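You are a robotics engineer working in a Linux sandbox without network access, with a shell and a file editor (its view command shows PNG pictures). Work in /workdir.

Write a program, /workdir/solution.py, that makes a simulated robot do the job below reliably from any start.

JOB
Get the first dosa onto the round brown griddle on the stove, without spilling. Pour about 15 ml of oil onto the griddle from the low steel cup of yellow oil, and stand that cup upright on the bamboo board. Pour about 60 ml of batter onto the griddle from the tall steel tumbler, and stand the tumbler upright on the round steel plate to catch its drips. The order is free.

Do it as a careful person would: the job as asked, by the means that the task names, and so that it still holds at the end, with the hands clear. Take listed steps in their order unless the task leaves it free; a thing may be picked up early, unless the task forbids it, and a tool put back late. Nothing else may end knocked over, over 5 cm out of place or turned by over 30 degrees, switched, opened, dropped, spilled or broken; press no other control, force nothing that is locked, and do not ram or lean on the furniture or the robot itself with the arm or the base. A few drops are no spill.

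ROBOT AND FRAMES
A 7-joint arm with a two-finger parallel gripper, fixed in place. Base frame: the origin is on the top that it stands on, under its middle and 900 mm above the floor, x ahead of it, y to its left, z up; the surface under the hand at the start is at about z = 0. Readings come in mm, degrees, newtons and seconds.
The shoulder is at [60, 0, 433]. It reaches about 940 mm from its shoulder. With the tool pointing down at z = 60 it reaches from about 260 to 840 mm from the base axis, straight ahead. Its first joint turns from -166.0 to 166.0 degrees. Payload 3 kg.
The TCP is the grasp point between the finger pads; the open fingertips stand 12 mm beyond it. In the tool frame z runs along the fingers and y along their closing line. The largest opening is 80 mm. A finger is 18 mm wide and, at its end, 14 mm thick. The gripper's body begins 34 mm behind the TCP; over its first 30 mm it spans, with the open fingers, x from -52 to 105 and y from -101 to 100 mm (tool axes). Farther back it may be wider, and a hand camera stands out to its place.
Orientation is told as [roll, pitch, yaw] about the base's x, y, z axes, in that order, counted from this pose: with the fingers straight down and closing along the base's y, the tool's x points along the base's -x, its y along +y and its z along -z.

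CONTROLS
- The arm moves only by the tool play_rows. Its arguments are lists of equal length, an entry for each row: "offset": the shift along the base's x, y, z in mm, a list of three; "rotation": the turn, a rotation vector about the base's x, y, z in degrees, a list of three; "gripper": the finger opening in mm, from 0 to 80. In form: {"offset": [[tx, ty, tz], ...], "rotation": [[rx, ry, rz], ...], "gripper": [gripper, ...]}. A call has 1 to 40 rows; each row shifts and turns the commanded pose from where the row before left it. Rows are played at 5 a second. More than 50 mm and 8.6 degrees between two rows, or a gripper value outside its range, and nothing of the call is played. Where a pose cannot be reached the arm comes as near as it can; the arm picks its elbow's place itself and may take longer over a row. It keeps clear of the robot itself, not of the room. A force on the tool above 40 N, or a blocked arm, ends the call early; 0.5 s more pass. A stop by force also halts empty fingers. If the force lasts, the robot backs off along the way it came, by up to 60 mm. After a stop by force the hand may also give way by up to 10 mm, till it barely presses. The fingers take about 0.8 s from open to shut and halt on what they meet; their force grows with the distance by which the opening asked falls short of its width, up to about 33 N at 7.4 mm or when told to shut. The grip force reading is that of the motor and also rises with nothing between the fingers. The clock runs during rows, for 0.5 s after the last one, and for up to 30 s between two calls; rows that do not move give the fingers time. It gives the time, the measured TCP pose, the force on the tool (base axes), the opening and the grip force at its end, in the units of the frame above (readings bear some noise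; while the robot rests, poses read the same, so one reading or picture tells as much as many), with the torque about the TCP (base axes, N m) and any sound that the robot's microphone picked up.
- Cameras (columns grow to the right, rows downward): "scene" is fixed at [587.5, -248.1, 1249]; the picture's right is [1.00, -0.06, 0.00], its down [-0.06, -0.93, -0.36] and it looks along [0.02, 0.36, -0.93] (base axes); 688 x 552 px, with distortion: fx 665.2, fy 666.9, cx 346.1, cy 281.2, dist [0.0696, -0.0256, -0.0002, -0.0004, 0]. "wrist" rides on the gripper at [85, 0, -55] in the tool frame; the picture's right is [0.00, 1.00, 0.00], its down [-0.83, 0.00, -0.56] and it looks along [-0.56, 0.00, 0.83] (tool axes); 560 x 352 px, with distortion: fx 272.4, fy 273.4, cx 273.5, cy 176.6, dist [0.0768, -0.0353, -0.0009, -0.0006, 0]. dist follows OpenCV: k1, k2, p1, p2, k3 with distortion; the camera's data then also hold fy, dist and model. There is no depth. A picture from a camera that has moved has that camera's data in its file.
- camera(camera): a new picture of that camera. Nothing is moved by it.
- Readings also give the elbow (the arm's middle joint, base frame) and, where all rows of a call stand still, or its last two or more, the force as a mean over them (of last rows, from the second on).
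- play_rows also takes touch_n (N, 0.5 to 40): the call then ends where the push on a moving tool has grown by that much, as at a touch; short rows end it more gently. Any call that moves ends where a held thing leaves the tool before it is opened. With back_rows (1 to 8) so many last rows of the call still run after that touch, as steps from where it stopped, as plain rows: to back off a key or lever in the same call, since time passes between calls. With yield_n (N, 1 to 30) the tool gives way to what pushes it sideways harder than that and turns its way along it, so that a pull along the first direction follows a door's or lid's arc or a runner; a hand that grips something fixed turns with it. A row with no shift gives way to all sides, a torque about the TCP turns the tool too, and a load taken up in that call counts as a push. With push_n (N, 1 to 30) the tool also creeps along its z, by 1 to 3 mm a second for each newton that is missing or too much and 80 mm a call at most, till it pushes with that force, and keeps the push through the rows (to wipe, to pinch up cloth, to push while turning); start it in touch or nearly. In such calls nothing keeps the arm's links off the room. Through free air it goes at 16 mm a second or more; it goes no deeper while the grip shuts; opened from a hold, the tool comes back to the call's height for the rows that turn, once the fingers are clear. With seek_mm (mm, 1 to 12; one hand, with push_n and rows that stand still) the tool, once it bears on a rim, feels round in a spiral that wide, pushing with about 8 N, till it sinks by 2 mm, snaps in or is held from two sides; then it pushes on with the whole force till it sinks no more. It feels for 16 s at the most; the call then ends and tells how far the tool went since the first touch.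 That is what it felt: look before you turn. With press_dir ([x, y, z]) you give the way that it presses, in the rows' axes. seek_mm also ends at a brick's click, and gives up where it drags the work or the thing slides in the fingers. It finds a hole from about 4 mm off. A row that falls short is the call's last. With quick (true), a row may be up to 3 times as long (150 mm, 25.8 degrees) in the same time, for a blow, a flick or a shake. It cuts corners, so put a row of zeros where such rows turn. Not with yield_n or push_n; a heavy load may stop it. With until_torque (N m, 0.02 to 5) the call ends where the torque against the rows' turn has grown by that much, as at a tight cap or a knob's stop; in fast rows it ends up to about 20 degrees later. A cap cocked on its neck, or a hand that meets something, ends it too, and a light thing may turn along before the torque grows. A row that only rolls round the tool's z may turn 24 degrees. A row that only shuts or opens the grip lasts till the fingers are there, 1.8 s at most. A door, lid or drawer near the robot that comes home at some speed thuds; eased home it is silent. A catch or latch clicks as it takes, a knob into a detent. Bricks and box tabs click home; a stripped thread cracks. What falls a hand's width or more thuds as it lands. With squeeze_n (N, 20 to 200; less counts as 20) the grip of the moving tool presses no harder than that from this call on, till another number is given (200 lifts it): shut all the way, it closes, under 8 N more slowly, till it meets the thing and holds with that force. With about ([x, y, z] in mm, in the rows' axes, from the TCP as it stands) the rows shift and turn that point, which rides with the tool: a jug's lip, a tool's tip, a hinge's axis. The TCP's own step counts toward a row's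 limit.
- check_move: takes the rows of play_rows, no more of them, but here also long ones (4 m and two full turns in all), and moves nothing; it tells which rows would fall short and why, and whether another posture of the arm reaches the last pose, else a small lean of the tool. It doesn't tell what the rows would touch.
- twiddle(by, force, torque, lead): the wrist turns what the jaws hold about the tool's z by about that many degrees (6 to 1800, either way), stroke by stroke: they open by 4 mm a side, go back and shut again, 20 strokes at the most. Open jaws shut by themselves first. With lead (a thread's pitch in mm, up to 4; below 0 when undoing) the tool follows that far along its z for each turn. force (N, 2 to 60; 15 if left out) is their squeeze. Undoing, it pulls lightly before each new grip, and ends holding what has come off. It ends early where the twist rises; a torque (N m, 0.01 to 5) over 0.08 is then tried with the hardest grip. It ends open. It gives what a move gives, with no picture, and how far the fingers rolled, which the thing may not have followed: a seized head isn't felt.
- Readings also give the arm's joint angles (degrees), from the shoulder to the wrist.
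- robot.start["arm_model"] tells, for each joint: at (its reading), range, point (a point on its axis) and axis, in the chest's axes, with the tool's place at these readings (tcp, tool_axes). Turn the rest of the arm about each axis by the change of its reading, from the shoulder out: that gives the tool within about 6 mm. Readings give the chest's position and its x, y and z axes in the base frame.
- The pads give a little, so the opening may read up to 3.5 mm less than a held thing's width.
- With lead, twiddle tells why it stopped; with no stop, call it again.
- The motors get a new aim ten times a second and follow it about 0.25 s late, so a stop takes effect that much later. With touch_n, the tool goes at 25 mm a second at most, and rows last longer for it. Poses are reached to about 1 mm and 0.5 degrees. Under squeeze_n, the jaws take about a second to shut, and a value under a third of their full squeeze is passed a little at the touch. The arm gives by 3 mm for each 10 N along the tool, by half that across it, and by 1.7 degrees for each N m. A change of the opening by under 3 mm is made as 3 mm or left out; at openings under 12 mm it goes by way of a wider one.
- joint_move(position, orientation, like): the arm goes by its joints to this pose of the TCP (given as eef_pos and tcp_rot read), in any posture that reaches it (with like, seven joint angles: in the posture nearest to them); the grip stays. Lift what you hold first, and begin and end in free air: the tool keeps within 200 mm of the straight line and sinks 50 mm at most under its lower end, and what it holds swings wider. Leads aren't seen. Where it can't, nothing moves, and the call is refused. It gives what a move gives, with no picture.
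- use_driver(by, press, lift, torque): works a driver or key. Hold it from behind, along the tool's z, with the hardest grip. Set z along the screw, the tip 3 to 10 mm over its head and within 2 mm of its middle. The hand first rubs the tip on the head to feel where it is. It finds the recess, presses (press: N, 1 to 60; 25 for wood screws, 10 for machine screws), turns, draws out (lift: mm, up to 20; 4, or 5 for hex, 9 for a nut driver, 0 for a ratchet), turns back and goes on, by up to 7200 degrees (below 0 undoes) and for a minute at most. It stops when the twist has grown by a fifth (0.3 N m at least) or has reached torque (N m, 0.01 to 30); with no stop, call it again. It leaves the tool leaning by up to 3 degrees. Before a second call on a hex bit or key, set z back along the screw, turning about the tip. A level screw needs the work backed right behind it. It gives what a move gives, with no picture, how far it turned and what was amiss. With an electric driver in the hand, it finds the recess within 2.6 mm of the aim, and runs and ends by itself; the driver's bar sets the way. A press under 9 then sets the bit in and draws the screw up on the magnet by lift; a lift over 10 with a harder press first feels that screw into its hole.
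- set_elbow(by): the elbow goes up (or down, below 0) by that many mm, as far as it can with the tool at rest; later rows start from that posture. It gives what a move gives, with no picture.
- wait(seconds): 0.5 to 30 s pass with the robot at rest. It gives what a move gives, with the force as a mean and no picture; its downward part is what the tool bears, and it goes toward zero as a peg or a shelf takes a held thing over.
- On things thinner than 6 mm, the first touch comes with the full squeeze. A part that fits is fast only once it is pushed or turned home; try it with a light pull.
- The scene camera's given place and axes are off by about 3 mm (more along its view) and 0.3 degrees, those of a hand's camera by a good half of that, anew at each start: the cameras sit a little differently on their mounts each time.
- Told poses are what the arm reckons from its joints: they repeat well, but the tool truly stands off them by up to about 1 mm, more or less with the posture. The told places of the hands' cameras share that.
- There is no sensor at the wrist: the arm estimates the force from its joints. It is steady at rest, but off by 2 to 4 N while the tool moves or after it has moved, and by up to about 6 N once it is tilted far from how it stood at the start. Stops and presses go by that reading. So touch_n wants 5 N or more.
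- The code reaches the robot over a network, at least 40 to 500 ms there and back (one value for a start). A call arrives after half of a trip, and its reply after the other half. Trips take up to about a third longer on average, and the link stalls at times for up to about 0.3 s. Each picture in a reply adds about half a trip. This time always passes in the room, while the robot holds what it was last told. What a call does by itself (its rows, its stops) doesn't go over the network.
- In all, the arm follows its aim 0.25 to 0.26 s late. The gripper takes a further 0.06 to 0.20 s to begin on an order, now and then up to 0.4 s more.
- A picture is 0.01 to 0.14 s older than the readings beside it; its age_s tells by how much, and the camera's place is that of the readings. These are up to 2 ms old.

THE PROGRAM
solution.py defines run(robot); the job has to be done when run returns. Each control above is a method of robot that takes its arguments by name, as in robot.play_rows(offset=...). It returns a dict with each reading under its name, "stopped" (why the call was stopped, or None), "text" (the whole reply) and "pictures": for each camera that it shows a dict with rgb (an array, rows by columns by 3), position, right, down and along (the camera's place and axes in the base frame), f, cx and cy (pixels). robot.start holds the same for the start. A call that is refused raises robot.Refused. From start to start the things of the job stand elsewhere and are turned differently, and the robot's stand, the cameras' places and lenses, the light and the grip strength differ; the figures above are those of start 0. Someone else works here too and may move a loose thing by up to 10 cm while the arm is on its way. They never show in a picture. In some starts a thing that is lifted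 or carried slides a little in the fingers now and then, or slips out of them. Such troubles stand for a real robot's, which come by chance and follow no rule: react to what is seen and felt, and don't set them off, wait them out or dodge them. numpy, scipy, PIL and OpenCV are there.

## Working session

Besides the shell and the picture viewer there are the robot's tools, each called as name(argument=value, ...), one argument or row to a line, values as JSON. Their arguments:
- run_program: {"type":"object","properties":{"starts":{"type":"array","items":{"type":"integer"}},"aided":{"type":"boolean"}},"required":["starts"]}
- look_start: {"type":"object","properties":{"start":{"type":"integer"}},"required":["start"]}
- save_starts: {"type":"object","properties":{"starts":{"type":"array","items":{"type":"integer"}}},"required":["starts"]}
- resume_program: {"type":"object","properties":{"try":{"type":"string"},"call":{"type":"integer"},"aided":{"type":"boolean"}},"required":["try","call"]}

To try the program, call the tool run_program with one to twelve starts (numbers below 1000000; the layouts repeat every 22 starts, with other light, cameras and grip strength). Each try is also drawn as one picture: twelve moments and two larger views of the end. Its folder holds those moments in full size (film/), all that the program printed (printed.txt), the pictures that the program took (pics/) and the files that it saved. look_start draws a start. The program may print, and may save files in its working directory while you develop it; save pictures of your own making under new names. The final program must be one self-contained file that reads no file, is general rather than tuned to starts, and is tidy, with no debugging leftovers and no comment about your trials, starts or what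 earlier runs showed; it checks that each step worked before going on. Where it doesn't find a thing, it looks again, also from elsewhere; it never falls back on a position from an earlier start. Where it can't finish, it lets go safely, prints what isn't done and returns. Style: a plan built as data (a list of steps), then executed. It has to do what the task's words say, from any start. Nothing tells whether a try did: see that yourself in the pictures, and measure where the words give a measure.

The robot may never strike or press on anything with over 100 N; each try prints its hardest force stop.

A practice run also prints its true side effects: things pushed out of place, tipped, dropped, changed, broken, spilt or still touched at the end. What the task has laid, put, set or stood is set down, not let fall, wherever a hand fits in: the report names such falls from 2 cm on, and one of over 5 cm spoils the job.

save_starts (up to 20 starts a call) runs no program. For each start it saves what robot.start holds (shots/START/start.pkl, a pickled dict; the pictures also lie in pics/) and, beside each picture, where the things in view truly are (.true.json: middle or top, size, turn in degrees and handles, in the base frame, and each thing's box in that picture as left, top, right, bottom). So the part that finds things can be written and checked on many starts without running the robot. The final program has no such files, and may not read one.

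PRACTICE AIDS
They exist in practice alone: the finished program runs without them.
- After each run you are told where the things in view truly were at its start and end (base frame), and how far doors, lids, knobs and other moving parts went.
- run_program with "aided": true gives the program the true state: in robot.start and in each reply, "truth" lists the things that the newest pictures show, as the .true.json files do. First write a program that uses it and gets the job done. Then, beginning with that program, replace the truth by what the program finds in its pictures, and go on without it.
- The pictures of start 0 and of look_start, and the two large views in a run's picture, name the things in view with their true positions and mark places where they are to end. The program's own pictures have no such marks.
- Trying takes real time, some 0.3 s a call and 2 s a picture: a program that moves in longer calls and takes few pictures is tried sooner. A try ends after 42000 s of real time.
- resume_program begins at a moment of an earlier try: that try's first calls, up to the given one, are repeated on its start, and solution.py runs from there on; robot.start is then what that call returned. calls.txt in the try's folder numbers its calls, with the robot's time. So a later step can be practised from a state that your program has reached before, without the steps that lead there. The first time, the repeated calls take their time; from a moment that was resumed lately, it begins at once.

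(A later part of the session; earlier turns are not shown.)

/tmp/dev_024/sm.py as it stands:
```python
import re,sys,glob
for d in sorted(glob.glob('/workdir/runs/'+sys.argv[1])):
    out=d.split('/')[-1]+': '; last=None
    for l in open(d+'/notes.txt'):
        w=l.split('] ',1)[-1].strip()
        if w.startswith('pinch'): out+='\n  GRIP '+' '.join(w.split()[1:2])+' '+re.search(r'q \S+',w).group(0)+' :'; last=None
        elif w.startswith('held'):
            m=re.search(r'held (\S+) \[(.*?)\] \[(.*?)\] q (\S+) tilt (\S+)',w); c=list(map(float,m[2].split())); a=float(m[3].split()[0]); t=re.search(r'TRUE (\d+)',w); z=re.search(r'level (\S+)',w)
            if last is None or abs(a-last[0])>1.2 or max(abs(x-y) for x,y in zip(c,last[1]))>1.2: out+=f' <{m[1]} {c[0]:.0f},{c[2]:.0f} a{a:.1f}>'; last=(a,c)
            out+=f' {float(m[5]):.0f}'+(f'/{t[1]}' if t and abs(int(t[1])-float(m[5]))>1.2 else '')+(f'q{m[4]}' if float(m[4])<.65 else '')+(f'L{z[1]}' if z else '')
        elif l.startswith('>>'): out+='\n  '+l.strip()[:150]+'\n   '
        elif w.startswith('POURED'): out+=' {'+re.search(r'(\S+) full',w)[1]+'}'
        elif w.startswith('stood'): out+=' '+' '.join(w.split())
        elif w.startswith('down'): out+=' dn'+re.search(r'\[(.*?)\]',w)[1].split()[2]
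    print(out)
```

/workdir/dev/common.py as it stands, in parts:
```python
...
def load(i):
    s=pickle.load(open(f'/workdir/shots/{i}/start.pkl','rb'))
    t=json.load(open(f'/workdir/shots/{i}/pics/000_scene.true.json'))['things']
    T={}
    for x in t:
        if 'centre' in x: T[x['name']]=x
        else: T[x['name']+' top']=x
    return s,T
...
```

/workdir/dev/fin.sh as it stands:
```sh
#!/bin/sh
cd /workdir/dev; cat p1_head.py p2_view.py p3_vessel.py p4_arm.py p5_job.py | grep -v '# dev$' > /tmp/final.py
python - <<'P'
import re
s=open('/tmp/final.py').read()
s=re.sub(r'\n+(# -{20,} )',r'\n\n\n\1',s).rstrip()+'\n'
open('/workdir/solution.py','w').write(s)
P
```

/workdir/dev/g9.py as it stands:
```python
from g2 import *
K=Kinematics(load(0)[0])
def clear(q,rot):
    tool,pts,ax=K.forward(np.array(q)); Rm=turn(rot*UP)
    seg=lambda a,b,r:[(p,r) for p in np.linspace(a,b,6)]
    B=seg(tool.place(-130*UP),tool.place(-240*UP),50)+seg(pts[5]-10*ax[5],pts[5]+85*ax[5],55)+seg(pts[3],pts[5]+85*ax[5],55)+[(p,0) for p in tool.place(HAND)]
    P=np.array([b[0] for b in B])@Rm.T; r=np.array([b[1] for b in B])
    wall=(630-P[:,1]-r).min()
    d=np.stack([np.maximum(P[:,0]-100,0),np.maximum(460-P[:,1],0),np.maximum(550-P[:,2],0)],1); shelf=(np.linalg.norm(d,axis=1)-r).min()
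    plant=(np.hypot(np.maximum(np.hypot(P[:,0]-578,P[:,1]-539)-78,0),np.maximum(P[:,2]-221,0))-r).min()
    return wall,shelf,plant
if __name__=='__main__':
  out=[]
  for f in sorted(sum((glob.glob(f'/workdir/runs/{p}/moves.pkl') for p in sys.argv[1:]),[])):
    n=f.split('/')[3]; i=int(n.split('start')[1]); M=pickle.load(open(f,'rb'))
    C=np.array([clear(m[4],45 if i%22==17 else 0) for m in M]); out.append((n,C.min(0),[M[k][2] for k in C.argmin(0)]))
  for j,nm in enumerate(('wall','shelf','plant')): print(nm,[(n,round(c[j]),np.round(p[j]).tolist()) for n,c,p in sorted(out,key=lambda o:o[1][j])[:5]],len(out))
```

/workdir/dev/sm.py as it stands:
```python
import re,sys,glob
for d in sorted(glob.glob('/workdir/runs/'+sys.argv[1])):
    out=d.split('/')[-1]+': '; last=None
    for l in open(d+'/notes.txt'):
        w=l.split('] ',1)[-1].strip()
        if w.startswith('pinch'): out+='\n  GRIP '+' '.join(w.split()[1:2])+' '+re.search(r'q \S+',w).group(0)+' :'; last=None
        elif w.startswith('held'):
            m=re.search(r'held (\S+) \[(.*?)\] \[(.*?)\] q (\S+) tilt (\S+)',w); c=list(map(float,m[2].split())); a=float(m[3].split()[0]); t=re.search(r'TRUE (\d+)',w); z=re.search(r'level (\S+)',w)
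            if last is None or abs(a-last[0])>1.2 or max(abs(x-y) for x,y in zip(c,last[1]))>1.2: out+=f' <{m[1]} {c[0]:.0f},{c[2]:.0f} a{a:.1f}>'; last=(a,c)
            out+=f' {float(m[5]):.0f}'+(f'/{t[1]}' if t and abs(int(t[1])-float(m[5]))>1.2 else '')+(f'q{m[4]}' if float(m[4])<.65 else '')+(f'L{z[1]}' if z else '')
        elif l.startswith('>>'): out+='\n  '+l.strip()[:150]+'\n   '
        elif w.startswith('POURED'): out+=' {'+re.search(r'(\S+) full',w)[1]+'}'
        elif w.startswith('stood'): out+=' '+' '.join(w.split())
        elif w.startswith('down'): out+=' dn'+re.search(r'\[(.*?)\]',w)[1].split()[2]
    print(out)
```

run_program(
  starts=[127,1051,103,1013],
  aided=true,
)

```text
start 127: the program ran to its end; ended at 186 s after 97 calls; force stops 0; side effects: none; picture: runs/036_start127/film.png
truly, at the start (base frame, mm): oil cup middle [647.0, -561.0, 22.0], turned 175.0 degrees; tawa griddle middle [814.0, -422.0, 154.0], turned -83.0 degrees; bamboo board top [403.0, -7.0, 18.0], turned -45.0 degrees; steel tumbler middle [342.0, -371.0, 49.0], turned -7.0 degrees; steel plate top [161.0, -224.0, 4.0], turned 49.0 degrees; steel ladle middle [593.0, -214.0, 16.0], turned 43.0 degrees
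truly, at the end (base frame, mm): oil cup middle [472.0, -41.0, 40.0], turned -118.0 degrees; tawa griddle middle [814.0, -422.0, 154.0], turned -83.0 degrees; bamboo board top [403.0, -7.0, 18.0], turned -45.0 degrees; steel tumbler middle [163.0, -225.0, 53.0], turned -96.0 degrees; steel plate top [161.0, -224.0, 4.0], turned 49.0 degrees; bamboo board middle [403.0, -7.0, 9.0], turned -45.0 degrees; steel ladle middle [593.0, -214.0, 16.0], turned 43.0 degrees; red check tea towel middle [639.0, 131.0, 3.0], its own corners [[657.0, 5.0, 1.0], [662.0, 10.0, 3.0], [656.0, 14.0, 4.0], [653.0, 13.0, 7.0]], 26% lying open; money plant middle [790.0, -27.0, 113.0], turned -45.0 degrees; salt tin lid middle [470.0, 287.0, 56.0], turned -45.0 degrees; steel plate middle [161.0, -224.0, 11.0], turned 49.0 degrees; teaspoon middle [527.0, 237.0, 7.0], turned 40.0 degrees; glass saucer middle [797.0, -30.0, 8.0], turned -45.0 degrees; salt tin middle [470.0, 287.0, 25.0], turned -45.0 degrees
truly, parts that move: left stove knob turns from 0 (shut) to 165 (open) degrees: 0 at the start, 0 to 0 on the way, 0 at the end; dial turns from 0 (shut) to 355 (open) degrees: 0 at the start, 0 to 0 on the way, 0 at the end
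Done.

start 1051: the program ran to its end; ended at 184 s after 95 calls; force stops 0; side effects: none; picture: runs/036_start1051/film.png
truly, at the start (base frame, mm): oil cup middle [647.0, -561.0, 22.0], turned 175.0 degrees; tawa griddle middle [814.0, -422.0, 154.0], turned -83.0 degrees; bamboo board top [403.0, -7.0, 18.0], turned -45.0 degrees; steel tumbler middle [342.0, -371.0, 49.0], turned -7.0 degrees; steel plate top [161.0, -224.0, 4.0], turned 49.0 degrees; steel plate middle [161.0, -224.0, 11.0], turned 49.0 degrees; steel ladle middle [593.0, -214.0, 16.0], turned 43.0 degrees
truly, at the end (base frame, mm): oil cup middle [461.0, -28.0, 40.0], turned -105.0 degrees; tawa griddle middle [814.0, -422.0, 154.0], turned -83.0 degrees; bamboo board top [403.0, -7.0, 18.0], turned -45.0 degrees; steel tumbler middle [162.0, -224.0, 53.0], turned -91.0 degrees; steel plate top [161.0, -224.0, 4.0], turned 49.0 degrees; bamboo board middle [403.0, -7.0, 9.0], turned -45.0 degrees; steel ladle middle [593.0, -214.0, 16.0], turned 43.0 degrees; red check tea towel middle [639.0, 131.0, 3.0], its own corners [[657.0, 5.0, 1.0], [662.0, 10.0, 3.0], [656.0, 14.0, 4.0], [653.0, 13.0, 7.0]], 26% lying open; money plant middle [790.0, -27.0, 113.0], turned -45.0 degrees; salt tin lid middle [470.0, 287.0, 56.0], turned -45.0 degrees; teaspoon middle [527.0, 237.0, 7.0], turned 40.0 degrees; steel plate middle [161.0, -224.0, 11.0], turned 49.0 degrees; glass saucer middle [797.0, -30.0, 8.0], turned -45.0 degrees
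truly, parts that move: left stove knob turns from 0 (shut) to 165 (open) degrees: 0 at the start, 0 to 0 on the way, 0 at the end; top right drawer unit drawer slides from 0 (shut) to 475 (open) mm: 0 at the start, 0 to 0 on the way, 0 at the end; right stove knob turns from 0 (shut) to 165 (open) degrees: 0 at the start, 0 to 0 on the way, 0 at the end; second right drawer unit drawer slides from 0 (shut) to 475 (open) mm: 0 at the start, 0 to 0 on the way, 0 at the end; third right drawer unit drawer slides from 0 (shut) to 475 (open) mm: 0 at the start, 0 to 0 on the way, 0 at the end; dial turns from 0 (shut) to 355 (open) degrees: 0 at the start, 0 to 0 on the way, 0 at the end
Done.

start 103: the program ran to its end; ended at 169 s after 96 calls; force stops 0; side effects: none; picture: runs/036_start103/film.png
truly, at the start (base frame, mm): oil cup middle [798.0, 2.0, 22.0], turned -129.0 degrees; tawa griddle middle [874.0, 277.0, 154.0], turned -38.0 degrees; bamboo board top [290.0, 280.0, 18.0], turned 0.0 degrees; steel tumbler middle [640.0, 19.0, 49.0], turned -153.0 degrees; steel plate top [400.0, -34.0, 4.0], turned 8.0 degrees; steel ladle middle [571.0, 268.0, 16.0], turned 88.0 degrees
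truly, at the end (base frame, mm): oil cup middle [374.0, 291.0, 40.0], turned -90.0 degrees; tawa griddle middle [874.0, 277.0, 154.0], turned -38.0 degrees; bamboo board top [290.0, 280.0, 18.0], turned 0.0 degrees; steel tumbler middle [401.0, -35.0, 53.0], turned 139.0 degrees; steel plate top [400.0, -34.0, 4.0], turned 8.0 degrees; bamboo board middle [290.0, 280.0, 9.0], turned 0.0 degrees; steel ladle middle [571.0, 268.0, 16.0], turned 88.0 degrees; red check tea towel middle [359.0, 545.0, 3.0], its own corners [[461.0, 469.0, 1.0], [462.0, 475.0, 3.0], [454.0, 473.0, 4.0], [452.0, 471.0, 7.0]], 26% lying open; salt tin lid middle [130.0, 535.0, 56.0], turned 0.0 degrees; teaspoon middle [205.0, 540.0, 7.0], turned 85.0 degrees; money plant middle [578.0, 539.0, 113.0], turned 0.0 degrees; salt tin middle [130.0, 535.0, 25.0], turned 0.0 degrees; glass saucer middle [585.0, 542.0, 8.0], turned 0.0 degrees
truly, parts that move: left stove knob turns from 0 (shut) to 165 (open) degrees: 0 at the start, 0 to 0 on the way, 0 at the end; right stove knob turns from 0 (shut) to 165 (open) degrees: 0 at the start, 0 to 0 on the way, 0 at the end; dial turns from 0 (shut) to 355 (open) degrees: 0 at the start, 0 to 0 on the way, 0 at the end
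Done.

start 1013: the program ran to its end; ended at 212 s after 96 calls; force stops 0; side effects: none; picture: runs/036_start1013/film.png
truly, at the start (base frame, mm): oil cup middle [852.0, -69.0, 22.0], turned -39.0 degrees; tawa griddle middle [874.0, 277.0, 154.0], turned -38.0 degrees; bamboo board top [290.0, 280.0, 18.0], turned 0.0 degrees; steel tumbler middle [584.0, -33.0, 49.0], turned -47.0 degrees; steel plate top [380.0, -10.0, 4.0], turned 0.0 degrees
truly, at the end (base frame, mm): oil cup middle [372.0, 291.0, 40.0], turned -60.0 degrees; tawa griddle middle [874.0, 277.0, 154.0], turned -38.0 degrees; bamboo board top [290.0, 280.0, 18.0], turned 0.0 degrees; steel tumbler middle [381.0, -12.0, 53.0], turned -114.0 degrees; steel plate top [380.0, -10.0, 4.0], turned 0.0 degrees; bamboo board middle [290.0, 280.0, 9.0], turned 0.0 degrees; steel ladle middle [571.0, 268.0, 16.0], turned 88.0 degrees; red check tea towel middle [359.0, 545.0, 3.0], its own corners [[461.0, 469.0, 1.0], [462.0, 475.0, 3.0], [454.0, 473.0, 4.0], [452.0, 471.0, 7.0]], 26% lying open; salt tin lid middle [130.0, 535.0, 56.0], turned 0.0 degrees; teaspoon middle [205.0, 540.0, 7.0], turned 85.0 degrees; money plant middle [578.0, 539.0, 113.0], turned 0.0 degrees; salt tin middle [130.0, 535.0, 25.0], turned 0.0 degrees; glass saucer middle [585.0, 542.0, 8.0], turned 0.0 degrees; steel plate middle [380.0, -10.0, 11.0], turned 0.0 degrees
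truly, parts that move: left stove knob turns from 0 (shut) to 165 (open) degrees: 0 at the start, 0 to 0 on the way, 0 at the end; right stove knob turns from 0 (shut) to 165 (open) degrees: 0 at the start, 0 to 0 on the way, 0 at the end; dial turns from 0 (shut) to 355 (open) degrees: 0 at the start, 0 to 0 on the way, 0 at the end
Done.
```

```bash
cd /workdir/dev; python g9.py '036*'; python sm.py '036*'; cd ..; python - <<'E'
import pickle,numpy as np
np.set_printoptions(precision=0,suppress=True,linewidth=200)
for s in (127,103):
  print(s)
  for m in pickle.load(open(f'runs/036_start{s}/moves.pkl','rb'))[:12]: print(m[0],np.array(m[2]),np.array(m[3]),np.array(m[4]),m[7])
E
grep -h "spot" runs/036_start127/notes.txt | head -50
```

```text
wall [('036_start103', 205, [350.0, 320.0, 94.0]), ('036_start1013', 207, [349.0, 316.0, 285.0]), ('036_start1051', 222, [461.0, -30.0, 46.0]), ('036_start127', 242, [469.0, -46.0, 94.0])] 4
shelf [('036_start127', 81, [470.0, -46.0, 44.0]), ('036_start1013', 126, [349.0, 316.0, 285.0]), ('036_start103', 140, [349.0, 320.0, 285.0]), ('036_start1051', 210, [449.0, -172.0, 400.0])] 4
plant [('036_start103', 137, [350.0, 320.0, 94.0]), ('036_start1013', 140, [372.0, 291.0, 46.0]), ('036_start127', 145, [470.0, -46.0, 44.0]), ('036_start1051', 149, [461.0, -30.0, 46.0])] 4
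036_start1013: 
  GRIP 66.0 q 1.24 : <66.0 8,-14 a24.3> 1 1L47.0 1L46.8 0L47.0 0L46.8 dn0.22 stood [-1.15 -1.16 -2.02] 0.83
  GRIP 74.4 q 0.94 : <74.4 5,-13 a15.7> 1L17.8 1L18.0 1L17.8 0L17.8 0L17.8 dn0.83 stood [ 0.86 -0.27 0.34] 0.83
  >> Done.
   
036_start103: 
  GRIP 67.2 q 1.24 : <67.2 8,-14 a24.1> 1L46.4 1L46.6 1L46.8 0L47.0 0L46.8 dn-0.24 stood [-1.09 0.4 -1.89] 0.88
  GRIP 74.0 q 0.92 : <74.0 5,-13 a15.0> 0L14.6 0L14.8 0L14.6 0L14.4 0L14.2 dn-0.75 stood [ 0.11 -0.74 -0.53] 0.89
  >> Done.
   
036_start1051: 
  GRIP 67.6 q 1.17 : <67.6 8,-14 a24.0> 1L45.4 1L45.4 1L45.4 0L45.2 0L44.8 dn1.19 stood [ 0.46 1.37 -0.7 ] 0.81
  GRIP 74.3 q 0.80 : <74.3 7,-12 a23.6> 0L16.9 0L16.9 0L16.9 0L16.7 0L16.7 dn0.24 stood [0.07 0.23 0.14] 0.93
  >> Done.
   
036_start127: 
  GRIP 65.9 q 1.10 : <65.9 8,-14 a23.8> 1L41.2 1L41.8 1L41.6 0L41.2 0L41.6 dn0.29 stood [ 0.5 0.99 -0.97] 0.83
  GRIP 74.0 q 0.83 : <74.0 7,-12 a23.8> 0L18.5 0L18.7 <73.0 9,-13 a24.1> 3L18.6 <72.2 11,-13 a24.3> 1L18.9 0L18.7 dn0.58 stood [ 0.38 -0.43 -0.23] 0.89
  >> Done.
   
127
4 [ 115. -466.  400.] [  0.   0. -45.] [-19. -23. -61. 135. -24.  59. -20.] None
7 [ 449. -172.  400.] [-0.  0. 10.] [ 11. -23. -33. 143. -15.  57. -22.] None
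10 [ 333. -345.  400.] [  0.   0. -15.] [ -4. -24. -46. 141. -20.  58. -21.] None
13 [ 367. -347.  285.] [ 0. 24. 45.] [  6.   2. -48. 142. -34.  44. -61.] None
15 [ 352. -362.  131.] [-0. 24. 45.] [ -6.  31. -38. 141. -21.  17. -65.] None
17 [ 367. -346.  116.] [-0. 24. 45.] [ -5.  33. -36. 140. -18.  16. -64.] None
18 [ 345. -370.   81.] [ 0. 24. 45.] [-12.  40. -33. 138. -18.  11. -66.] None
19 [ 344. -369.   81.] [ 0. 24. 45.] [-12.  40. -33. 138. -18.  11. -66.] None
22 [ 345. -370.   96.] [ 0. 24. 45.] [-11.  37. -34. 139. -19.  12. -66.] None
24 [ 344. -370.  285.] [ 0. 24. 45.] [  5.   1. -52. 142. -35.  42. -64.] None
28 [ 116. -465.  400.] [ 0. 24. 16.] [-14. -21. -58. 136. -46.  67. -63.] None
31 [ 448. -171.  400.] [ 0. 24. 71.] [ 13. -20. -27. 143. -37.  64. -64.] None
103
4 [ 412. -248.  399.] [  0.   0. -53.] [-12. -20. -23. 143.  -9.  56.  25.] None
7 [439. 195. 400.] [0. 0. 2.] [ 22. -19.   6. 144.   2.  55.  23.] None
10 [480.  -8. 400.] [ -0.   0. -23.] [  8. -20.  -8. 145.  -4.  56.  24.] None
12 [637.  59. 284.] [ 0. 24. 87.] [ 16.  20.  -5. 115. -26.  55. -59.] None
14 [643.  31. 132.] [ 0. 24. 87.] [ 16.  38.  -9. 113. -30.  38. -54.] None
16 [644.  57. 117.] [ 0. 24. 87.] [ 18.  40.  -8. 111. -29.  39. -51.] None
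17 [643.  23.  80.] [-0. 24. 87.] [ 16.  45. -10. 110. -31.  34. -52.] None
18 [642.  23.  80.] [-0. 24. 87.] [ 16.  45. -10. 110. -31.  34. -52.] None
21 [642.  23.  95.] [ 0. 24. 87.] [ 16.  42. -10. 112. -31.  35. -52.] None
23 [642.  23. 285.] [ 0. 24. 87.] [ 15.  19.  -7. 116. -27.  53. -61.] None
27 [ 411. -247.  400.] [-0. 24. 54.] [ -3. -17. -22. 141. -34.  64. -61.] None
30 [438. 196. 400.] [  0.  24. 110.] [ 29. -15.   7. 140. -24.  64. -62.] None
[1 p0 t0] spot griddle 1.25 [ 801. -324.  140.]
[1 p0 t0] spot steel plate 0.49 [ 162. -222.   20.]
[1 p0 t0] spot bamboo board 0.97 [480. -54.  18.]
[1 p0 t0] spot steel tumbler 0.35 [ 177. -300.   96.]
[1 p0 t0] spot oil cup 0.99 [ 648. -555.   25.]
[2 p1 t0] spot steel plate 0.49 [ 162. -222.   20.]
[2 p1 t0] spot bamboo board 0.98 [480. -54.  18.]
[2 p1 t0] spot steel tumbler 0.35 [ 177. -300.   96.]
[2 p1 t0] spot oil cup 0.99 [ 648. -555.   25.]
[3 p2 t0] spot steel plate 0.07 [ 717. -198.   20.]
[3 p2 t0] spot bamboo board 1.0 [477. -54.  18.]
[3 p2 t0] spot steel tumbler 0.91 [ 345. -369.   96.]
[3 p2 t0] spot oil cup 0.67 [ 648. -561.   25.]
[5 p3 t7] spot steel plate 1.19 [ 162. -222.   20.]
[5 p3 t7] spot bamboo board 1.0 [468. -60.  18.]
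[5 p3 t7] spot steel tumbler 1.23 [ 345. -369.   96.]
[5 p3 t7] spot oil cup 0.99 [ 648. -555.   25.]
[6 p4 t7] spot steel plate 0.14 [ 159. -231.   20.]
[6 p4 t7] spot bamboo board 0.32 [ 456. -150.   18.]
[6 p4 t7] spot steel tumbler 1.08 [ 339. -375.   96.]
[6 p4 t7] spot oil cup 0.01 [ 357. -195.   25.]
[8 p5 t15] spot steel plate 1.25 [ 162. -222.   20.]
[8 p5 t15] spot bamboo board 0.2 [531.  -9.  18.]
[8 p5 t15] spot steel tumbler 1.19 [ 345. -369.   96.]
[8 p5 t15] spot oil cup 0.99 [ 648. -555.   25.]
[9 p6 t15] spot steel plate 0.14 [ 795. -621.   20.]
[9 p6 t15] spot bamboo board 1.0 [477. -54.  18.]
[9 p6 t15] spot steel tumbler 0.41 [ 606. -513.   96.]
[9 p6 t15] spot oil cup 0.65 [ 648. -561.   25.]
[11 p7 t19] spot steel plate 0.3 [ 156. -738.   20.]
[11 p7 t19] spot bamboo board 1.0 [468. -60.  18.]
[11 p7 t19] spot steel tumbler 0.32 [ 651. -153.   96.]
[11 p7 t19] spot oil cup 0.99 [ 648. -555.   25.]
[11 p7 t19] spot steel tumbler 0.32 [ 651. -153.   96.]
[12 p8 t19] spot steel plate 0.18 [ 252. -723.   20.]
[12 p8 t19] spot bamboo board 1.0 [477. -60.  18.]
[12 p8 t19] spot steel tumbler 1.04 [ 342. -372.   96.]
[12 p8 t19] spot oil cup 0.6 [ 648. -564.   25.]
[12 p8 t19] spot steel tumbler 1.04 [ 342. -372.   96.]
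[14 p9 t26] spot steel tumbler 1.12 [ 344. -370.   96.]
[26 p15 t44] spot steel plate 0.37 [ 138. -441.   20.]
[26 p15 t44] spot bamboo board 1.0 [468. -60.  18.]
[26 p15 t44] spot steel tumbler 0.37 [ 651. -150.   96.]
[26 p15 t44] spot oil cup 0.98 [ 648. -555.   25.]
[27 p16 t44] spot steel plate 1.16 [ 168. -228.   20.]
[27 p16 t44] spot bamboo board 0.37 [315. -18.  18.]
[27 p16 t44] spot steel tumbler 0.51 [ 177. -228.   96.]
[27 p16 t44] spot oil cup 0.75 [ 651. -561.   25.]
[29 p17 t50] spot steel plate 1.09 [ 159. -225.   20.]
[29 p17 t50] spot bamboo board 1.0 [468. -60.  18.]
```

View /workdir/runs/036_start127/film.png

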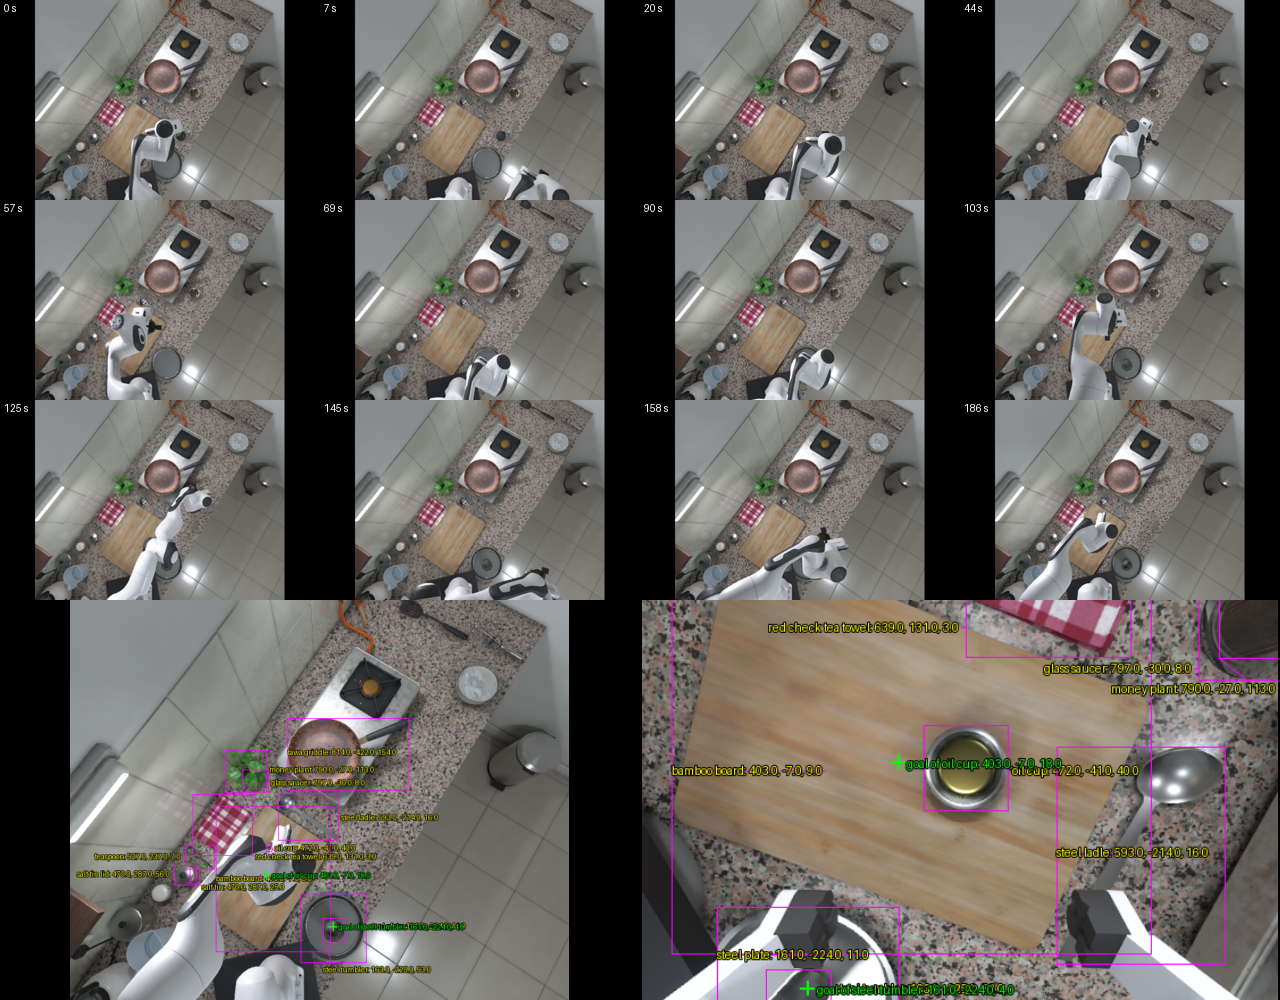

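```bash
cd /workdir/dev; ./fin.sh; cd ..; awk 'length>120{print FILENAME": "FNR}' solution.py; grep -n -i -E "dev|note|pickle|open\(|truth|last_choice" solution.py; python -m pyflakes solution.py 2>&1 | head; python -c "import solution"; wc solution.py; cp solution.py dev/final_v2.py; for s in 215 237 200 201 202 203 204 205 206 213 219 220; do echo -n "$s:$((s%22)) "; done
```

```text
python3.13: No module named pyflakes
 1161  6462 54412 solution.py
215:17 237:17 200:2 201:3 202:4 203:5 204:6 205:7 206:8 213:15 219:21 220:0 
```

run_program(
  starts=[215,237,200,201,202,203,204,205,206,213,219,220],
)

```text
start 215: the program ran to its end; ended at 288 s after 117 calls; force stops 0; side effects: none; picture: runs/037_start215/film.png
truly, at the start (base frame, mm): oil cup middle [647.0, -561.0, 22.0], turned 175.0 degrees; tawa griddle middle [814.0, -422.0, 154.0], turned -83.0 degrees; bamboo board top [403.0, -7.0, 18.0], turned -45.0 degrees; steel tumbler middle [342.0, -371.0, 49.0], turned -7.0 degrees; steel plate top [161.0, -224.0, 4.0], turned 49.0 degrees
truly, at the end (base frame, mm): oil cup middle [470.0, -44.0, 40.0], turned -103.0 degrees; tawa griddle middle [814.0, -422.0, 154.0], turned -83.0 degrees; bamboo board top [403.0, -7.0, 18.0], turned -45.0 degrees; steel tumbler middle [163.0, -227.0, 53.0], turned -84.0 degrees; steel plate top [161.0, -224.0, 4.0], turned 49.0 degrees; bamboo board middle [403.0, -7.0, 9.0], turned -45.0 degrees; steel ladle middle [593.0, -214.0, 16.0], turned 43.0 degrees; red check tea towel middle [639.0, 131.0, 3.0], its own corners [[657.0, 5.0, 1.0], [662.0, 10.0, 3.0], [656.0, 14.0, 4.0], [653.0, 13.0, 7.0]], 26% lying open; money plant middle [790.0, -27.0, 113.0], turned -45.0 degrees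; salt tin lid middle [470.0, 287.0, 56.0], turned -45.0 degrees; glass saucer middle [797.0, -30.0, 8.0], turned -45.0 degrees; teaspoon middle [527.0, 237.0, 7.0], turned 40.0 degrees; steel plate middle [161.0, -224.0, 11.0], turned 49.0 degrees
truly, parts that move: left stove knob turns from 0 (shut) to 165 (open) degrees: 0 at the start, 0 to 0 on the way, 0 at the end; right stove knob turns from 0 (shut) to 165 (open) degrees: 0 at the start, 0 to 0 on the way, 0 at the end; dial turns from 0 (shut) to 355 (open) degrees: 0 at the start, 0 to 0 on the way, 0 at the end
About 62 ml poured from the steel tumbler.
About 15 ml poured from the oil cup.
Done.

start 237: the program ran to its end; ended at 266 s after 117 calls; force stops 0; side effects: none; picture: runs/037_start237/film.png
truly, at the start (base frame, mm): oil cup middle [647.0, -561.0, 22.0], turned 175.0 degrees; tawa griddle middle [814.0, -422.0, 154.0], turned -83.0 degrees; bamboo board top [403.0, -7.0, 18.0], turned -45.0 degrees; steel tumbler middle [342.0, -371.0, 49.0], turned -7.0 degrees; steel plate top [161.0, -224.0, 4.0], turned 49.0 degrees
truly, at the end (base frame, mm): oil cup middle [466.0, -55.0, 40.0], turned -103.0 degrees; tawa griddle middle [814.0, -422.0, 154.0], turned -83.0 degrees; bamboo board top [403.0, -7.0, 18.0], turned -45.0 degrees; steel tumbler middle [158.0, -226.0, 53.0], turned -86.0 degrees; steel plate top [161.0, -224.0, 4.0], turned 49.0 degrees; bamboo board middle [403.0, -7.0, 9.0], turned -45.0 degrees; steel ladle middle [593.0, -214.0, 16.0], turned 43.0 degrees; red check tea towel middle [639.0, 131.0, 3.0], its own corners [[657.0, 5.0, 1.0], [662.0, 10.0, 3.0], [656.0, 14.0, 4.0], [653.0, 13.0, 7.0]], 26% lying open; money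 plant middle [790.0, -27.0, 113.0], turned -45.0 degrees; steel plate middle [161.0, -224.0, 11.0], turned 49.0 degrees; glass saucer middle [797.0, -30.0, 8.0], turned -45.0 degrees; salt tin lid middle [470.0, 287.0, 56.0], turned -45.0 degrees; teaspoon middle [527.0, 237.0, 7.0], turned 40.0 degrees
truly, parts that move: left stove knob turns from 0 (shut) to 165 (open) degrees: 0 at the start, 0 to 0 on the way, 0 at the end; dial turns from 0 (shut) to 355 (open) degrees: 0 at the start, 0 to 0 on the way, 0 at the end
About 61 ml poured from the steel tumbler.
About 17 ml poured from the oil cup.
Done.

start 200: the program ran to its end; ended at 237 s after 115 calls; force stops 0; side effects: none; picture: runs/037_start200/film.png
truly, at the start (base frame, mm): oil cup middle [817.0, 25.0, 22.0], turned -160.0 degrees; tawa griddle middle [874.0, 277.0, 154.0], turned -38.0 degrees; bamboo board top [290.0, 280.0, 18.0], turned 0.0 degrees; steel tumbler middle [743.0, -94.0, 49.0], turned 87.0 degrees; steel plate top [335.0, -39.0, 4.0], turned -102.0 degrees
truly, at the end (base frame, mm): oil cup middle [376.0, 297.0, 40.0], turned -136.0 degrees; tawa griddle middle [874.0, 277.0, 154.0], turned -38.0 degrees; bamboo board top [290.0, 280.0, 18.0], turned 0.0 degrees; steel tumbler middle [335.0, -38.0, 53.0], turned 14.0 degrees; bamboo board middle [290.0, 280.0, 9.0], turned 0.0 degrees; steel ladle middle [571.0, 268.0, 16.0], turned 88.0 degrees; red check tea towel middle [359.0, 545.0, 3.0], its own corners [[461.0, 469.0, 1.0], [462.0, 475.0, 3.0], [454.0, 473.0, 4.0], [452.0, 471.0, 7.0]], 26% lying open; salt tin lid middle [130.0, 535.0, 56.0], turned 0.0 degrees; money plant middle [578.0, 539.0, 113.0], turned 0.0 degrees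; teaspoon middle [205.0, 540.0, 7.0], turned 85.0 degrees; salt tin middle [130.0, 535.0, 25.0], turned 0.0 degrees; glass saucer middle [585.0, 542.0, 8.0], turned 0.0 degrees
truly, parts that move: left stove knob turns from 0 (shut) to 165 (open) degrees: 0 at the start, 0 to 0 on the way, 0 at the end; top right drawer unit drawer slides from 0 (shut) to 475 (open) mm: 0 at the start, 0 to 0 on the way, 0 at the end; right stove knob turns from 0 (shut) to 165 (open) degrees: 0 at the start, 0 to 0 on the way, 0 at the end; dial turns from 0 (shut) to 355 (open) degrees: 0 at the start, 0 to 0 on the way, 0 at the end
About 62 ml poured from the steel tumbler.
About 16 ml poured from the oil cup.
Done.

start 201: the program ran to its end; ended at 264 s after 115 calls; force stops 0; side effects: none; picture: runs/037_start201/film.png
truly, at the start (base frame, mm): oil cup middle [824.0, -108.0, 22.0], turned 32.0 degrees; tawa griddle middle [874.0, 277.0, 154.0], turned -38.0 degrees; bamboo board top [290.0, 280.0, 18.0], turned 0.0 degrees; steel tumbler middle [773.0, 15.0, 49.0], turned -39.0 degrees; steel plate top [380.0, -10.0, 4.0], turned 0.0 degrees
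truly, at the end (base frame, mm): oil cup middle [371.0, 304.0, 40.0], turned 51.0 degrees; tawa griddle middle [874.0, 277.0, 154.0], turned -38.0 degrees; bamboo board top [290.0, 280.0, 18.0], turned 0.0 degrees; steel tumbler middle [382.0, -10.0, 53.0], turned -108.0 degrees; steel plate top [380.0, -10.0, 4.0], turned 0.0 degrees; bamboo board middle [290.0, 280.0, 9.0], turned 0.0 degrees; red check tea towel middle [359.0, 545.0, 3.0], its own corners [[461.0, 469.0, 1.0], [462.0, 475.0, 3.0], [454.0, 473.0, 4.0], [452.0, 471.0, 7.0]], 26% lying open; steel ladle middle [571.0, 268.0, 16.0], turned 88.0 degrees; salt tin lid middle [130.0, 535.0, 56.0], turned 0.0 degrees; teaspoon middle [205.0, 540.0, 7.0], turned 85.0 degrees; money plant middle [578.0, 539.0, 113.0], turned 0.0 degrees; salt tin middle [130.0, 535.0, 25.0], turned 0.0 degrees; glass saucer middle [585.0, 542.0, 8.0], turned 0.0 degrees; steel plate middle [380.0, -10.0, 11.0], turned 0.0 degrees
truly, parts that move: left stove knob turns from 0 (shut) to 165 (open) degrees: 0 at the start, 0 to 0 on the way, 0 at the end; right stove knob turns from 0 (shut) to 165 (open) degrees: 0 at the start, 0 to 0 on the way, 0 at the end; top right drawer unit drawer slides from 0 (shut) to 475 (open) mm: 0 at the start, 0 to 0 on the way, 0 at the end; second right drawer unit drawer slides from 0 (shut) to 475 (open) mm: 0 at the start, 0 to 0 on the way, 0 at the end
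About 62 ml poured from the steel tumbler.
About 14 ml poured from the oil cup.
Done.

start 202: the program ran to its end; ended at 309 s after 128 calls; force stops 0; side effects: none; picture: runs/037_start202/film.png
truly, at the start (base frame, mm): oil cup middle [800.0, 27.0, 22.0], turned 171.0 degrees; tawa griddle middle [874.0, 277.0, 154.0], turned -38.0 degrees; bamboo board top [290.0, 280.0, 18.0], turned 0.0 degrees; steel tumbler middle [577.0, 47.0, 49.0], turned 5.0 degrees; steel plate top [380.0, -10.0, 4.0], turned 0.0 degrees; steel plate middle [380.0, -10.0, 11.0], turned 0.0 degrees
truly, at the end (base frame, mm): oil cup middle [370.0, 301.0, 40.0], turned 118.0 degrees; tawa griddle middle [874.0, 277.0, 154.0], turned -38.0 degrees; bamboo board top [290.0, 280.0, 18.0], turned 0.0 degrees; steel tumbler middle [380.0, -10.0, 53.0], turned -66.0 degrees; bamboo board middle [290.0, 280.0, 9.0], turned 0.0 degrees; steel ladle middle [571.0, 268.0, 16.0], turned 88.0 degrees; red check tea towel middle [359.0, 545.0, 3.0], its own corners [[461.0, 469.0, 1.0], [462.0, 475.0, 3.0], [454.0, 473.0, 4.0], [452.0, 471.0, 7.0]], 26% lying open; salt tin lid middle [130.0, 535.0, 56.0], turned 0.0 degrees; teaspoon middle [205.0, 540.0, 7.0], turned 85.0 degrees; money plant middle [578.0, 539.0, 113.0], turned 0.0 degrees; salt tin middle [130.0, 535.0, 25.0], turned 0.0 degrees; glass saucer middle [585.0, 542.0, 8.0], turned 0.0 degrees; steel plate middle [380.0, -10.0, 11.0], turned 0.0 degrees
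truly, parts that move: left stove knob turns from 0 (shut) to 165 (open) degrees: 0 at the start, 0 to 0 on the way, 0 at the end; right stove knob turns from 0 (shut) to 165 (open) degrees: 0 at the start, 0 to 0 on the way, 0 at the end; dial turns from 0 (shut) to 355 (open) degrees: 0 at the start, 0 to 0 on the way, 0 at the end
About 62 ml poured from the steel tumbler.
About 16 ml poured from the oil cup.
Done.

start 203: the program ran to its end; ended at 253 s after 115 calls; force stops 0; side effects: none; picture: runs/037_start203/film.png
truly, at the start (base frame, mm): oil cup middle [601.0, 54.0, 22.0], turned -5.0 degrees; tawa griddle middle [874.0, 277.0, 154.0], turned -38.0 degrees; bamboo board top [290.0, 280.0, 18.0], turned 0.0 degrees; steel tumbler middle [696.0, -112.0, 49.0], turned -172.0 degrees; steel plate top [380.0, -10.0, 4.0], turned 0.0 degrees; bamboo board middle [290.0, 280.0, 9.0], turned 0.0 degrees; salt tin lid middle [130.0, 535.0, 56.0], turned 0.0 degrees
truly, at the end (base frame, mm): oil cup middle [379.0, 297.0, 40.0], turned 33.0 degrees; tawa griddle middle [874.0, 277.0, 154.0], turned -38.0 degrees; bamboo board top [290.0, 280.0, 18.0], turned 0.0 degrees; steel tumbler middle [382.0, -10.0, 53.0], turned 121.0 degrees; steel plate top [380.0, -10.0, 4.0], turned 0.0 degrees; bamboo board middle [290.0, 280.0, 9.0], turned 0.0 degrees; steel ladle middle [571.0, 268.0, 16.0], turned 88.0 degrees; red check tea towel middle [359.0, 545.0, 3.0], its own corners [[461.0, 469.0, 1.0], [462.0, 475.0, 3.0], [454.0, 473.0, 4.0], [452.0, 471.0, 7.0]], 26% lying open; salt tin lid middle [130.0, 535.0, 56.0], turned 0.0 degrees; money plant middle [578.0, 539.0, 113.0], turned 0.0 degrees; teaspoon middle [205.0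, 540.0, 7.0], turned 85.0 degrees; salt tin middle [130.0, 535.0, 25.0], turned 0.0 degrees; glass saucer middle [585.0, 542.0, 8.0], turned 0.0 degrees; steel plate middle [380.0, -10.0, 11.0], turned 0.0 degrees
truly, parts that move: left stove knob turns from 0 (shut) to 165 (open) degrees: 0 at the start, 0 to 0 on the way, 0 at the end; top right drawer unit drawer slides from 0 (shut) to 475 (open) mm: 0 at the start, 0 to 0 on the way, 0 at the end; second right drawer unit drawer slides from 0 (shut) to 475 (open) mm: 0 at the start, 0 to 0 on the way, 0 at the end; right stove knob turns from 0 (shut) to 165 (open) degrees: 0 at the start, 0 to 0 on the way, 0 at the end; dial turns from 0 (shut) to 355 (open) degrees: 0 at the start, 0 to 0 on the way, 0 at the end
About 62 ml poured from the steel tumbler.
About 16 ml poured from the oil cup.
Done.

start 204: the program ran to its end; ended at 250 s after 115 calls; force stops 0; side effects: none; picture: runs/037_start204/film.png
truly, at the start (base frame, mm): oil cup middle [863.0, 33.0, 22.0], turned 0.0 degrees; tawa griddle middle [874.0, 277.0, 154.0], turned -38.0 degrees; bamboo board top [290.0, 280.0, 18.0], turned 0.0 degrees; steel tumbler middle [615.0, -12.0, 49.0], turned 144.0 degrees; steel plate top [380.0, -10.0, 4.0], turned 0.0 degrees; steel plate middle [380.0, -10.0, 11.0], turned 0.0 degrees
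truly, at the end (base frame, mm): oil cup middle [352.0, 302.0, 40.0], turned 79.0 degrees; tawa griddle middle [874.0, 277.0, 154.0], turned -38.0 degrees; bamboo board top [290.0, 280.0, 18.0], turned 0.0 degrees; steel tumbler middle [380.0, -8.0, 53.0], turned 71.0 degrees; steel plate top [380.0, -10.0, 4.0], turned 0.0 degrees; bamboo board middle [290.0, 280.0, 9.0], turned 0.0 degrees; steel ladle middle [571.0, 268.0, 16.0], turned 88.0 degrees; red check tea towel middle [359.0, 545.0, 3.0], its own corners [[461.0, 469.0, 1.0], [462.0, 475.0, 3.0], [454.0, 473.0, 4.0], [452.0, 471.0, 7.0]], 26% lying open; steel plate middle [380.0, -10.0, 11.0], turned 0.0 degrees; money plant middle [578.0, 539.0, 113.0], turned 0.0 degrees; salt tin lid middle [130.0, 535.0, 56.0], turned 0.0 degrees; teaspoon middle [205.0, 540.0, 7.0], turned 85.0 degrees; glass saucer middle [585.0, 542.0, 8.0], turned 0.0 degrees; salt tin middle [130.0, 535.0, 25.0], turned 0.0 degrees
truly, parts that move: left stove knob turns from 0 (shut) to 165 (open) degrees: 0 at the start, 0 to 0 on the way, 0 at the end; right stove knob turns from 0 (shut) to 165 (open) degrees: 0 at the start, 0 to 0 on the way, 0 at the end; dial turns from 0 (shut) to 355 (open) degrees: 0 at the start, 0 to 0 on the way, 0 at the end
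About 63 ml poured from the steel tumbler.
About 16 ml poured from the oil cup.
Done.

start 205: the program ran to its end; ended at 247 s after 115 calls; force stops 0; side effects: none; picture: runs/037_start205/film.png
truly, at the start (base frame, mm): oil cup middle [880.0, 12.0, 22.0], turned -143.0 degrees; tawa griddle middle [874.0, 277.0, 154.0], turned -38.0 degrees; bamboo board top [290.0, 280.0, 18.0], turned 0.0 degrees; steel tumbler middle [714.0, -3.0, 49.0], turned -117.0 degrees; steel plate top [380.0, -10.0, 4.0], turned 0.0 degrees; steel plate middle [380.0, -10.0, 11.0], turned 0.0 degrees
truly, at the end (base frame, mm): oil cup middle [372.0, 301.0, 40.0], turned 170.0 degrees; tawa griddle middle [874.0, 277.0, 154.0], turned -38.0 degrees; bamboo board top [290.0, 280.0, 18.0], turned 0.0 degrees; steel tumbler middle [380.0, -10.0, 53.0], turned 174.0 degrees; steel plate top [380.0, -10.0, 4.0], turned 0.0 degrees; bamboo board middle [290.0, 280.0, 9.0], turned 0.0 degrees; steel ladle middle [571.0, 268.0, 16.0], turned 88.0 degrees; red check tea towel middle [359.0, 545.0, 3.0], its own corners [[461.0, 469.0, 1.0], [462.0, 475.0, 3.0], [454.0, 473.0, 4.0], [452.0, 471.0, 7.0]], 26% lying open; salt tin lid middle [130.0, 535.0, 56.0], turned 0.0 degrees; money plant middle [578.0, 539.0, 113.0], turned 0.0 degrees; teaspoon middle [205.0, 540.0, 7.0], turned 85.0 degrees; salt tin middle [130.0, 535.0, 25.0], turned 0.0 degrees; glass saucer middle [585.0, 542.0, 8.0], turned 0.0 degrees; steel plate middle [380.0, -10.0, 11.0], turned 0.0 degrees
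truly, parts that move: left stove knob turns from 0 (shut) to 165 (open) degrees: 0 at the start, 0 to 0 on the way, 0 at the end; right stove knob turns from 0 (shut) to 165 (open) degrees: 0 at the start, 0 to 0 on the way, 0 at the end
About 63 ml poured from the steel tumbler.
About 16 ml poured from the oil cup.
Done.

start 206: the program ran to its end; ended at 252 s after 115 calls; force stops 0; side effects: none; picture: runs/037_start206/film.png
truly, at the start (base frame, mm): oil cup middle [890.0, -13.0, 22.0], turned -59.0 degrees; tawa griddle middle [874.0, 277.0, 154.0], turned -38.0 degrees; bamboo board top [290.0, 280.0, 18.0], turned 0.0 degrees; steel tumbler middle [744.0, 56.0, 49.0], turned -115.0 degrees; steel plate top [380.0, -10.0, 4.0], turned 0.0 degrees
truly, at the end (base frame, mm): oil cup middle [376.0, 297.0, 40.0], turned -87.0 degrees; tawa griddle middle [874.0, 277.0, 154.0], turned -38.0 degrees; bamboo board top [290.0, 280.0, 18.0], turned 0.0 degrees; steel tumbler middle [379.0, -10.0, 53.0], turned -51.0 degrees; bamboo board middle [290.0, 280.0, 9.0], turned 0.0 degrees; steel ladle middle [571.0, 268.0, 16.0], turned 88.0 degrees; red check tea towel middle [359.0, 545.0, 3.0], its own corners [[461.0, 469.0, 1.0], [462.0, 475.0, 3.0], [454.0, 473.0, 4.0], [452.0, 471.0, 7.0]], 26% lying open; salt tin lid middle [130.0, 535.0, 56.0], turned 0.0 degrees; money plant middle [578.0, 539.0, 113.0], turned 0.0 degrees; teaspoon middle [205.0, 540.0, 7.0], turned 85.0 degrees; salt tin middle [130.0, 535.0, 25.0], turned 0.0 degrees; glass saucer middle [585.0, 542.0, 8.0], turned 0.0 degrees; steel plate middle [380.0, -10.0, 11.0], turned 0.0 degrees
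truly, parts that move: left stove knob turns from 0 (shut) to 165 (open) degrees: 0 at the start, 0 to 0 on the way, 0 at the end; right stove knob turns from 0 (shut) to 165 (open) degrees: 0 at the start, 0 to 0 on the way, 0 at the end; dial turns from 0 (shut) to 355 (open) degrees: 0 at the start, 0 to 0 on the way, 0 at the end
About 62 ml poured from the steel tumbler.
About 16 ml poured from the oil cup.
Done.

start 213: the program ran to its end; ended at 252 s after 115 calls; force stops 0; side effects: none; picture: runs/037_start213/film.png
truly, at the start (base frame, mm): oil cup middle [798.0, 2.0, 22.0], turned -129.0 degrees; tawa griddle middle [874.0, 277.0, 154.0], turned -38.0 degrees; bamboo board top [290.0, 280.0, 18.0], turned 0.0 degrees; steel tumbler middle [640.0, 19.0, 49.0], turned -153.0 degrees; steel plate top [400.0, -34.0, 4.0], turned 8.0 degrees; honey jar middle [0.0, 557.0, 618.0], turned 0.0 degrees; salt tin lid middle [130.0, 535.0, 56.0], turned 0.0 degrees; bamboo board middle [290.0, 280.0, 9.0], turned 0.0 degrees; salt tin middle [130.0, 535.0, 25.0], turned 0.0 degrees; teaspoon middle [205.0, 540.0, 7.0], turned 85.0 degrees; red check tea towel middle [359.0, 545.0, 3.0], its own corners [[461.0, 469.0, 1.0], [462.0, 475.0, 3.0], [454.0, 473.0, 4.0], [452.0, 471.0, 7.0]], 26% lying open
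truly, at the end (base frame, mm): oil cup middle [371.0, 304.0, 40.0], turned -87.0 degrees; tawa griddle middle [874.0, 277.0, 154.0], turned -38.0 degrees; bamboo board top [290.0, 280.0, 18.0], turned 0.0 degrees; steel tumbler middle [401.0, -34.0, 53.0], turned 139.0 degrees; bamboo board middle [290.0, 280.0, 9.0], turned 0.0 degrees; red check tea towel middle [359.0, 545.0, 3.0], its own corners [[461.0, 469.0, 1.0], [462.0, 475.0, 3.0], [454.0, 473.0, 4.0], [452.0, 471.0, 7.0]], 26% lying open; steel ladle middle [571.0, 268.0, 16.0], turned 88.0 degrees; salt tin lid middle [130.0, 535.0, 56.0], turned 0.0 degrees; teaspoon middle [205.0, 540.0, 7.0], turned 85.0 degrees; money plant middle [578.0, 539.0, 113.0], turned 0.0 degrees; salt tin middle [130.0, 535.0, 25.0], turned 0.0 degrees; glass saucer middle [585.0, 542.0, 8.0], turned 0.0 degrees
truly, parts that move: left stove knob turns from 0 (shut) to 165 (open) degrees: 0 at the start, 0 to 0 on the way, 0 at the end; right stove knob turns from 0 (shut) to 165 (open) degrees: 0 at the start, 0 to 0 on the way, 0 at the end; dial turns from 0 (shut) to 355 (open) degrees: 0 at the start, 0 to 0 on the way, 0 at the end
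About 61 ml poured from the steel tumbler.
About 15 ml poured from the oil cup.
Done.

start 219: the program ran to its end; ended at 254 s after 116 calls; force stops 0; side effects: none; picture: runs/037_start219/film.png
truly, at the start (base frame, mm): oil cup middle [814.0, 97.0, 22.0], turned -175.0 degrees; tawa griddle middle [874.0, 277.0, 154.0], turned -38.0 degrees; bamboo board top [290.0, 280.0, 18.0], turned 0.0 degrees; steel tumbler middle [610.0, -88.0, 49.0], turned 125.0 degrees; steel plate top [279.0, -41.0, 4.0], turned 83.0 degrees
truly, at the end (base frame, mm): oil cup middle [363.0, 304.0, 40.0], turned -123.0 degrees; tawa griddle middle [874.0, 277.0, 154.0], turned -38.0 degrees; bamboo board top [290.0, 280.0, 18.0], turned 0.0 degrees; steel tumbler middle [279.0, -40.0, 53.0], turned 53.0 degrees; steel plate top [279.0, -41.0, 4.0], turned 83.0 degrees; bamboo board middle [290.0, 280.0, 9.0], turned 0.0 degrees; steel ladle middle [571.0, 268.0, 16.0], turned 88.0 degrees; red check tea towel middle [359.0, 545.0, 3.0], its own corners [[461.0, 469.0, 1.0], [462.0, 475.0, 3.0], [454.0, 473.0, 4.0], [452.0, 471.0, 7.0]], 26% lying open; money plant middle [578.0, 539.0, 113.0], turned 0.0 degrees; salt tin lid middle [130.0, 535.0, 56.0], turned 0.0 degrees; steel plate middle [279.0, -41.0, 11.0], turned 83.0 degrees; glass saucer middle [585.0, 542.0, 8.0], turned 0.0 degrees; teaspoon middle [205.0, 540.0, 7.0], turned 85.0 degrees; salt tin middle [130.0, 535.0, 25.0], turned 0.0 degrees
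truly, parts that move: left stove knob turns from 0 (shut) to 165 (open) degrees: 0 at the start, 0 to 0 on the way, 0 at the end; top right drawer unit drawer slides from 0 (shut) to 475 (open) mm: 0 at the start, 0 to 0 on the way, 0 at the end; right stove knob turns from 0 (shut) to 165 (open) degrees: 0 at the start, 0 to 0 on the way, 0 at the end
About 63 ml poured from the steel tumbler.
About 16 ml poured from the oil cup.
Done.

start 220: the program ran to its end; ended at 298 s after 116 calls; force stops 0; side effects: none; picture: runs/037_start220/film.png
truly, at the start (base frame, mm): oil cup middle [699.0, -78.0, 22.0], turned -16.0 degrees; tawa griddle middle [874.0, 277.0, 154.0], turned -38.0 degrees; bamboo board top [290.0, 280.0, 18.0], turned 0.0 degrees; steel tumbler middle [656.0, 56.0, 49.0], turned 112.0 degrees; steel plate top [321.0, -45.0, 4.0], turned -103.0 degrees
truly, at the end (base frame, mm): oil cup middle [369.0, 306.0, 40.0], turned 36.0 degrees; tawa griddle middle [874.0, 277.0, 154.0], turned -38.0 degrees; bamboo board top [290.0, 280.0, 18.0], turned 0.0 degrees; steel tumbler middle [320.0, -45.0, 53.0], turned 152.0 degrees; bamboo board middle [290.0, 280.0, 9.0], turned 0.0 degrees; red check tea towel middle [359.0, 545.0, 3.0], its own corners [[461.0, 469.0, 1.0], [462.0, 475.0, 3.0], [454.0, 473.0, 4.0], [452.0, 471.0, 7.0]], 26% lying open; steel ladle middle [571.0, 268.0, 16.0], turned 88.0 degrees; salt tin lid middle [130.0, 535.0, 56.0], turned 0.0 degrees; teaspoon middle [205.0, 540.0, 7.0], turned 85.0 degrees; money plant middle [578.0, 539.0, 113.0], turned 0.0 degrees; salt tin middle [130.0, 535.0, 25.0], turned 0.0 degrees; glass saucer middle [585.0, 542.0, 8.0], turned 0.0 degrees
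truly, parts that move: left stove knob turns from 0 (shut) to 165 (open) degrees: 0 at the start, 0 to 0 on the way, 0 at the end; right stove knob turns from 0 (shut) to 165 (open) degrees: 0 at the start, 0 to 0 on the way, 0 at the end; top right drawer unit drawer slides from 0 (shut) to 475 (open) mm: 0 at the start, 0 to 0 on the way, 0 at the end; dial turns from 0 (shut) to 355 (open) degrees: 0 at the start, 0 to 0 on the way, 0 at the end
About 60 ml poured from the steel tumbler.
About 15 ml poured from the oil cup.
Done.
```

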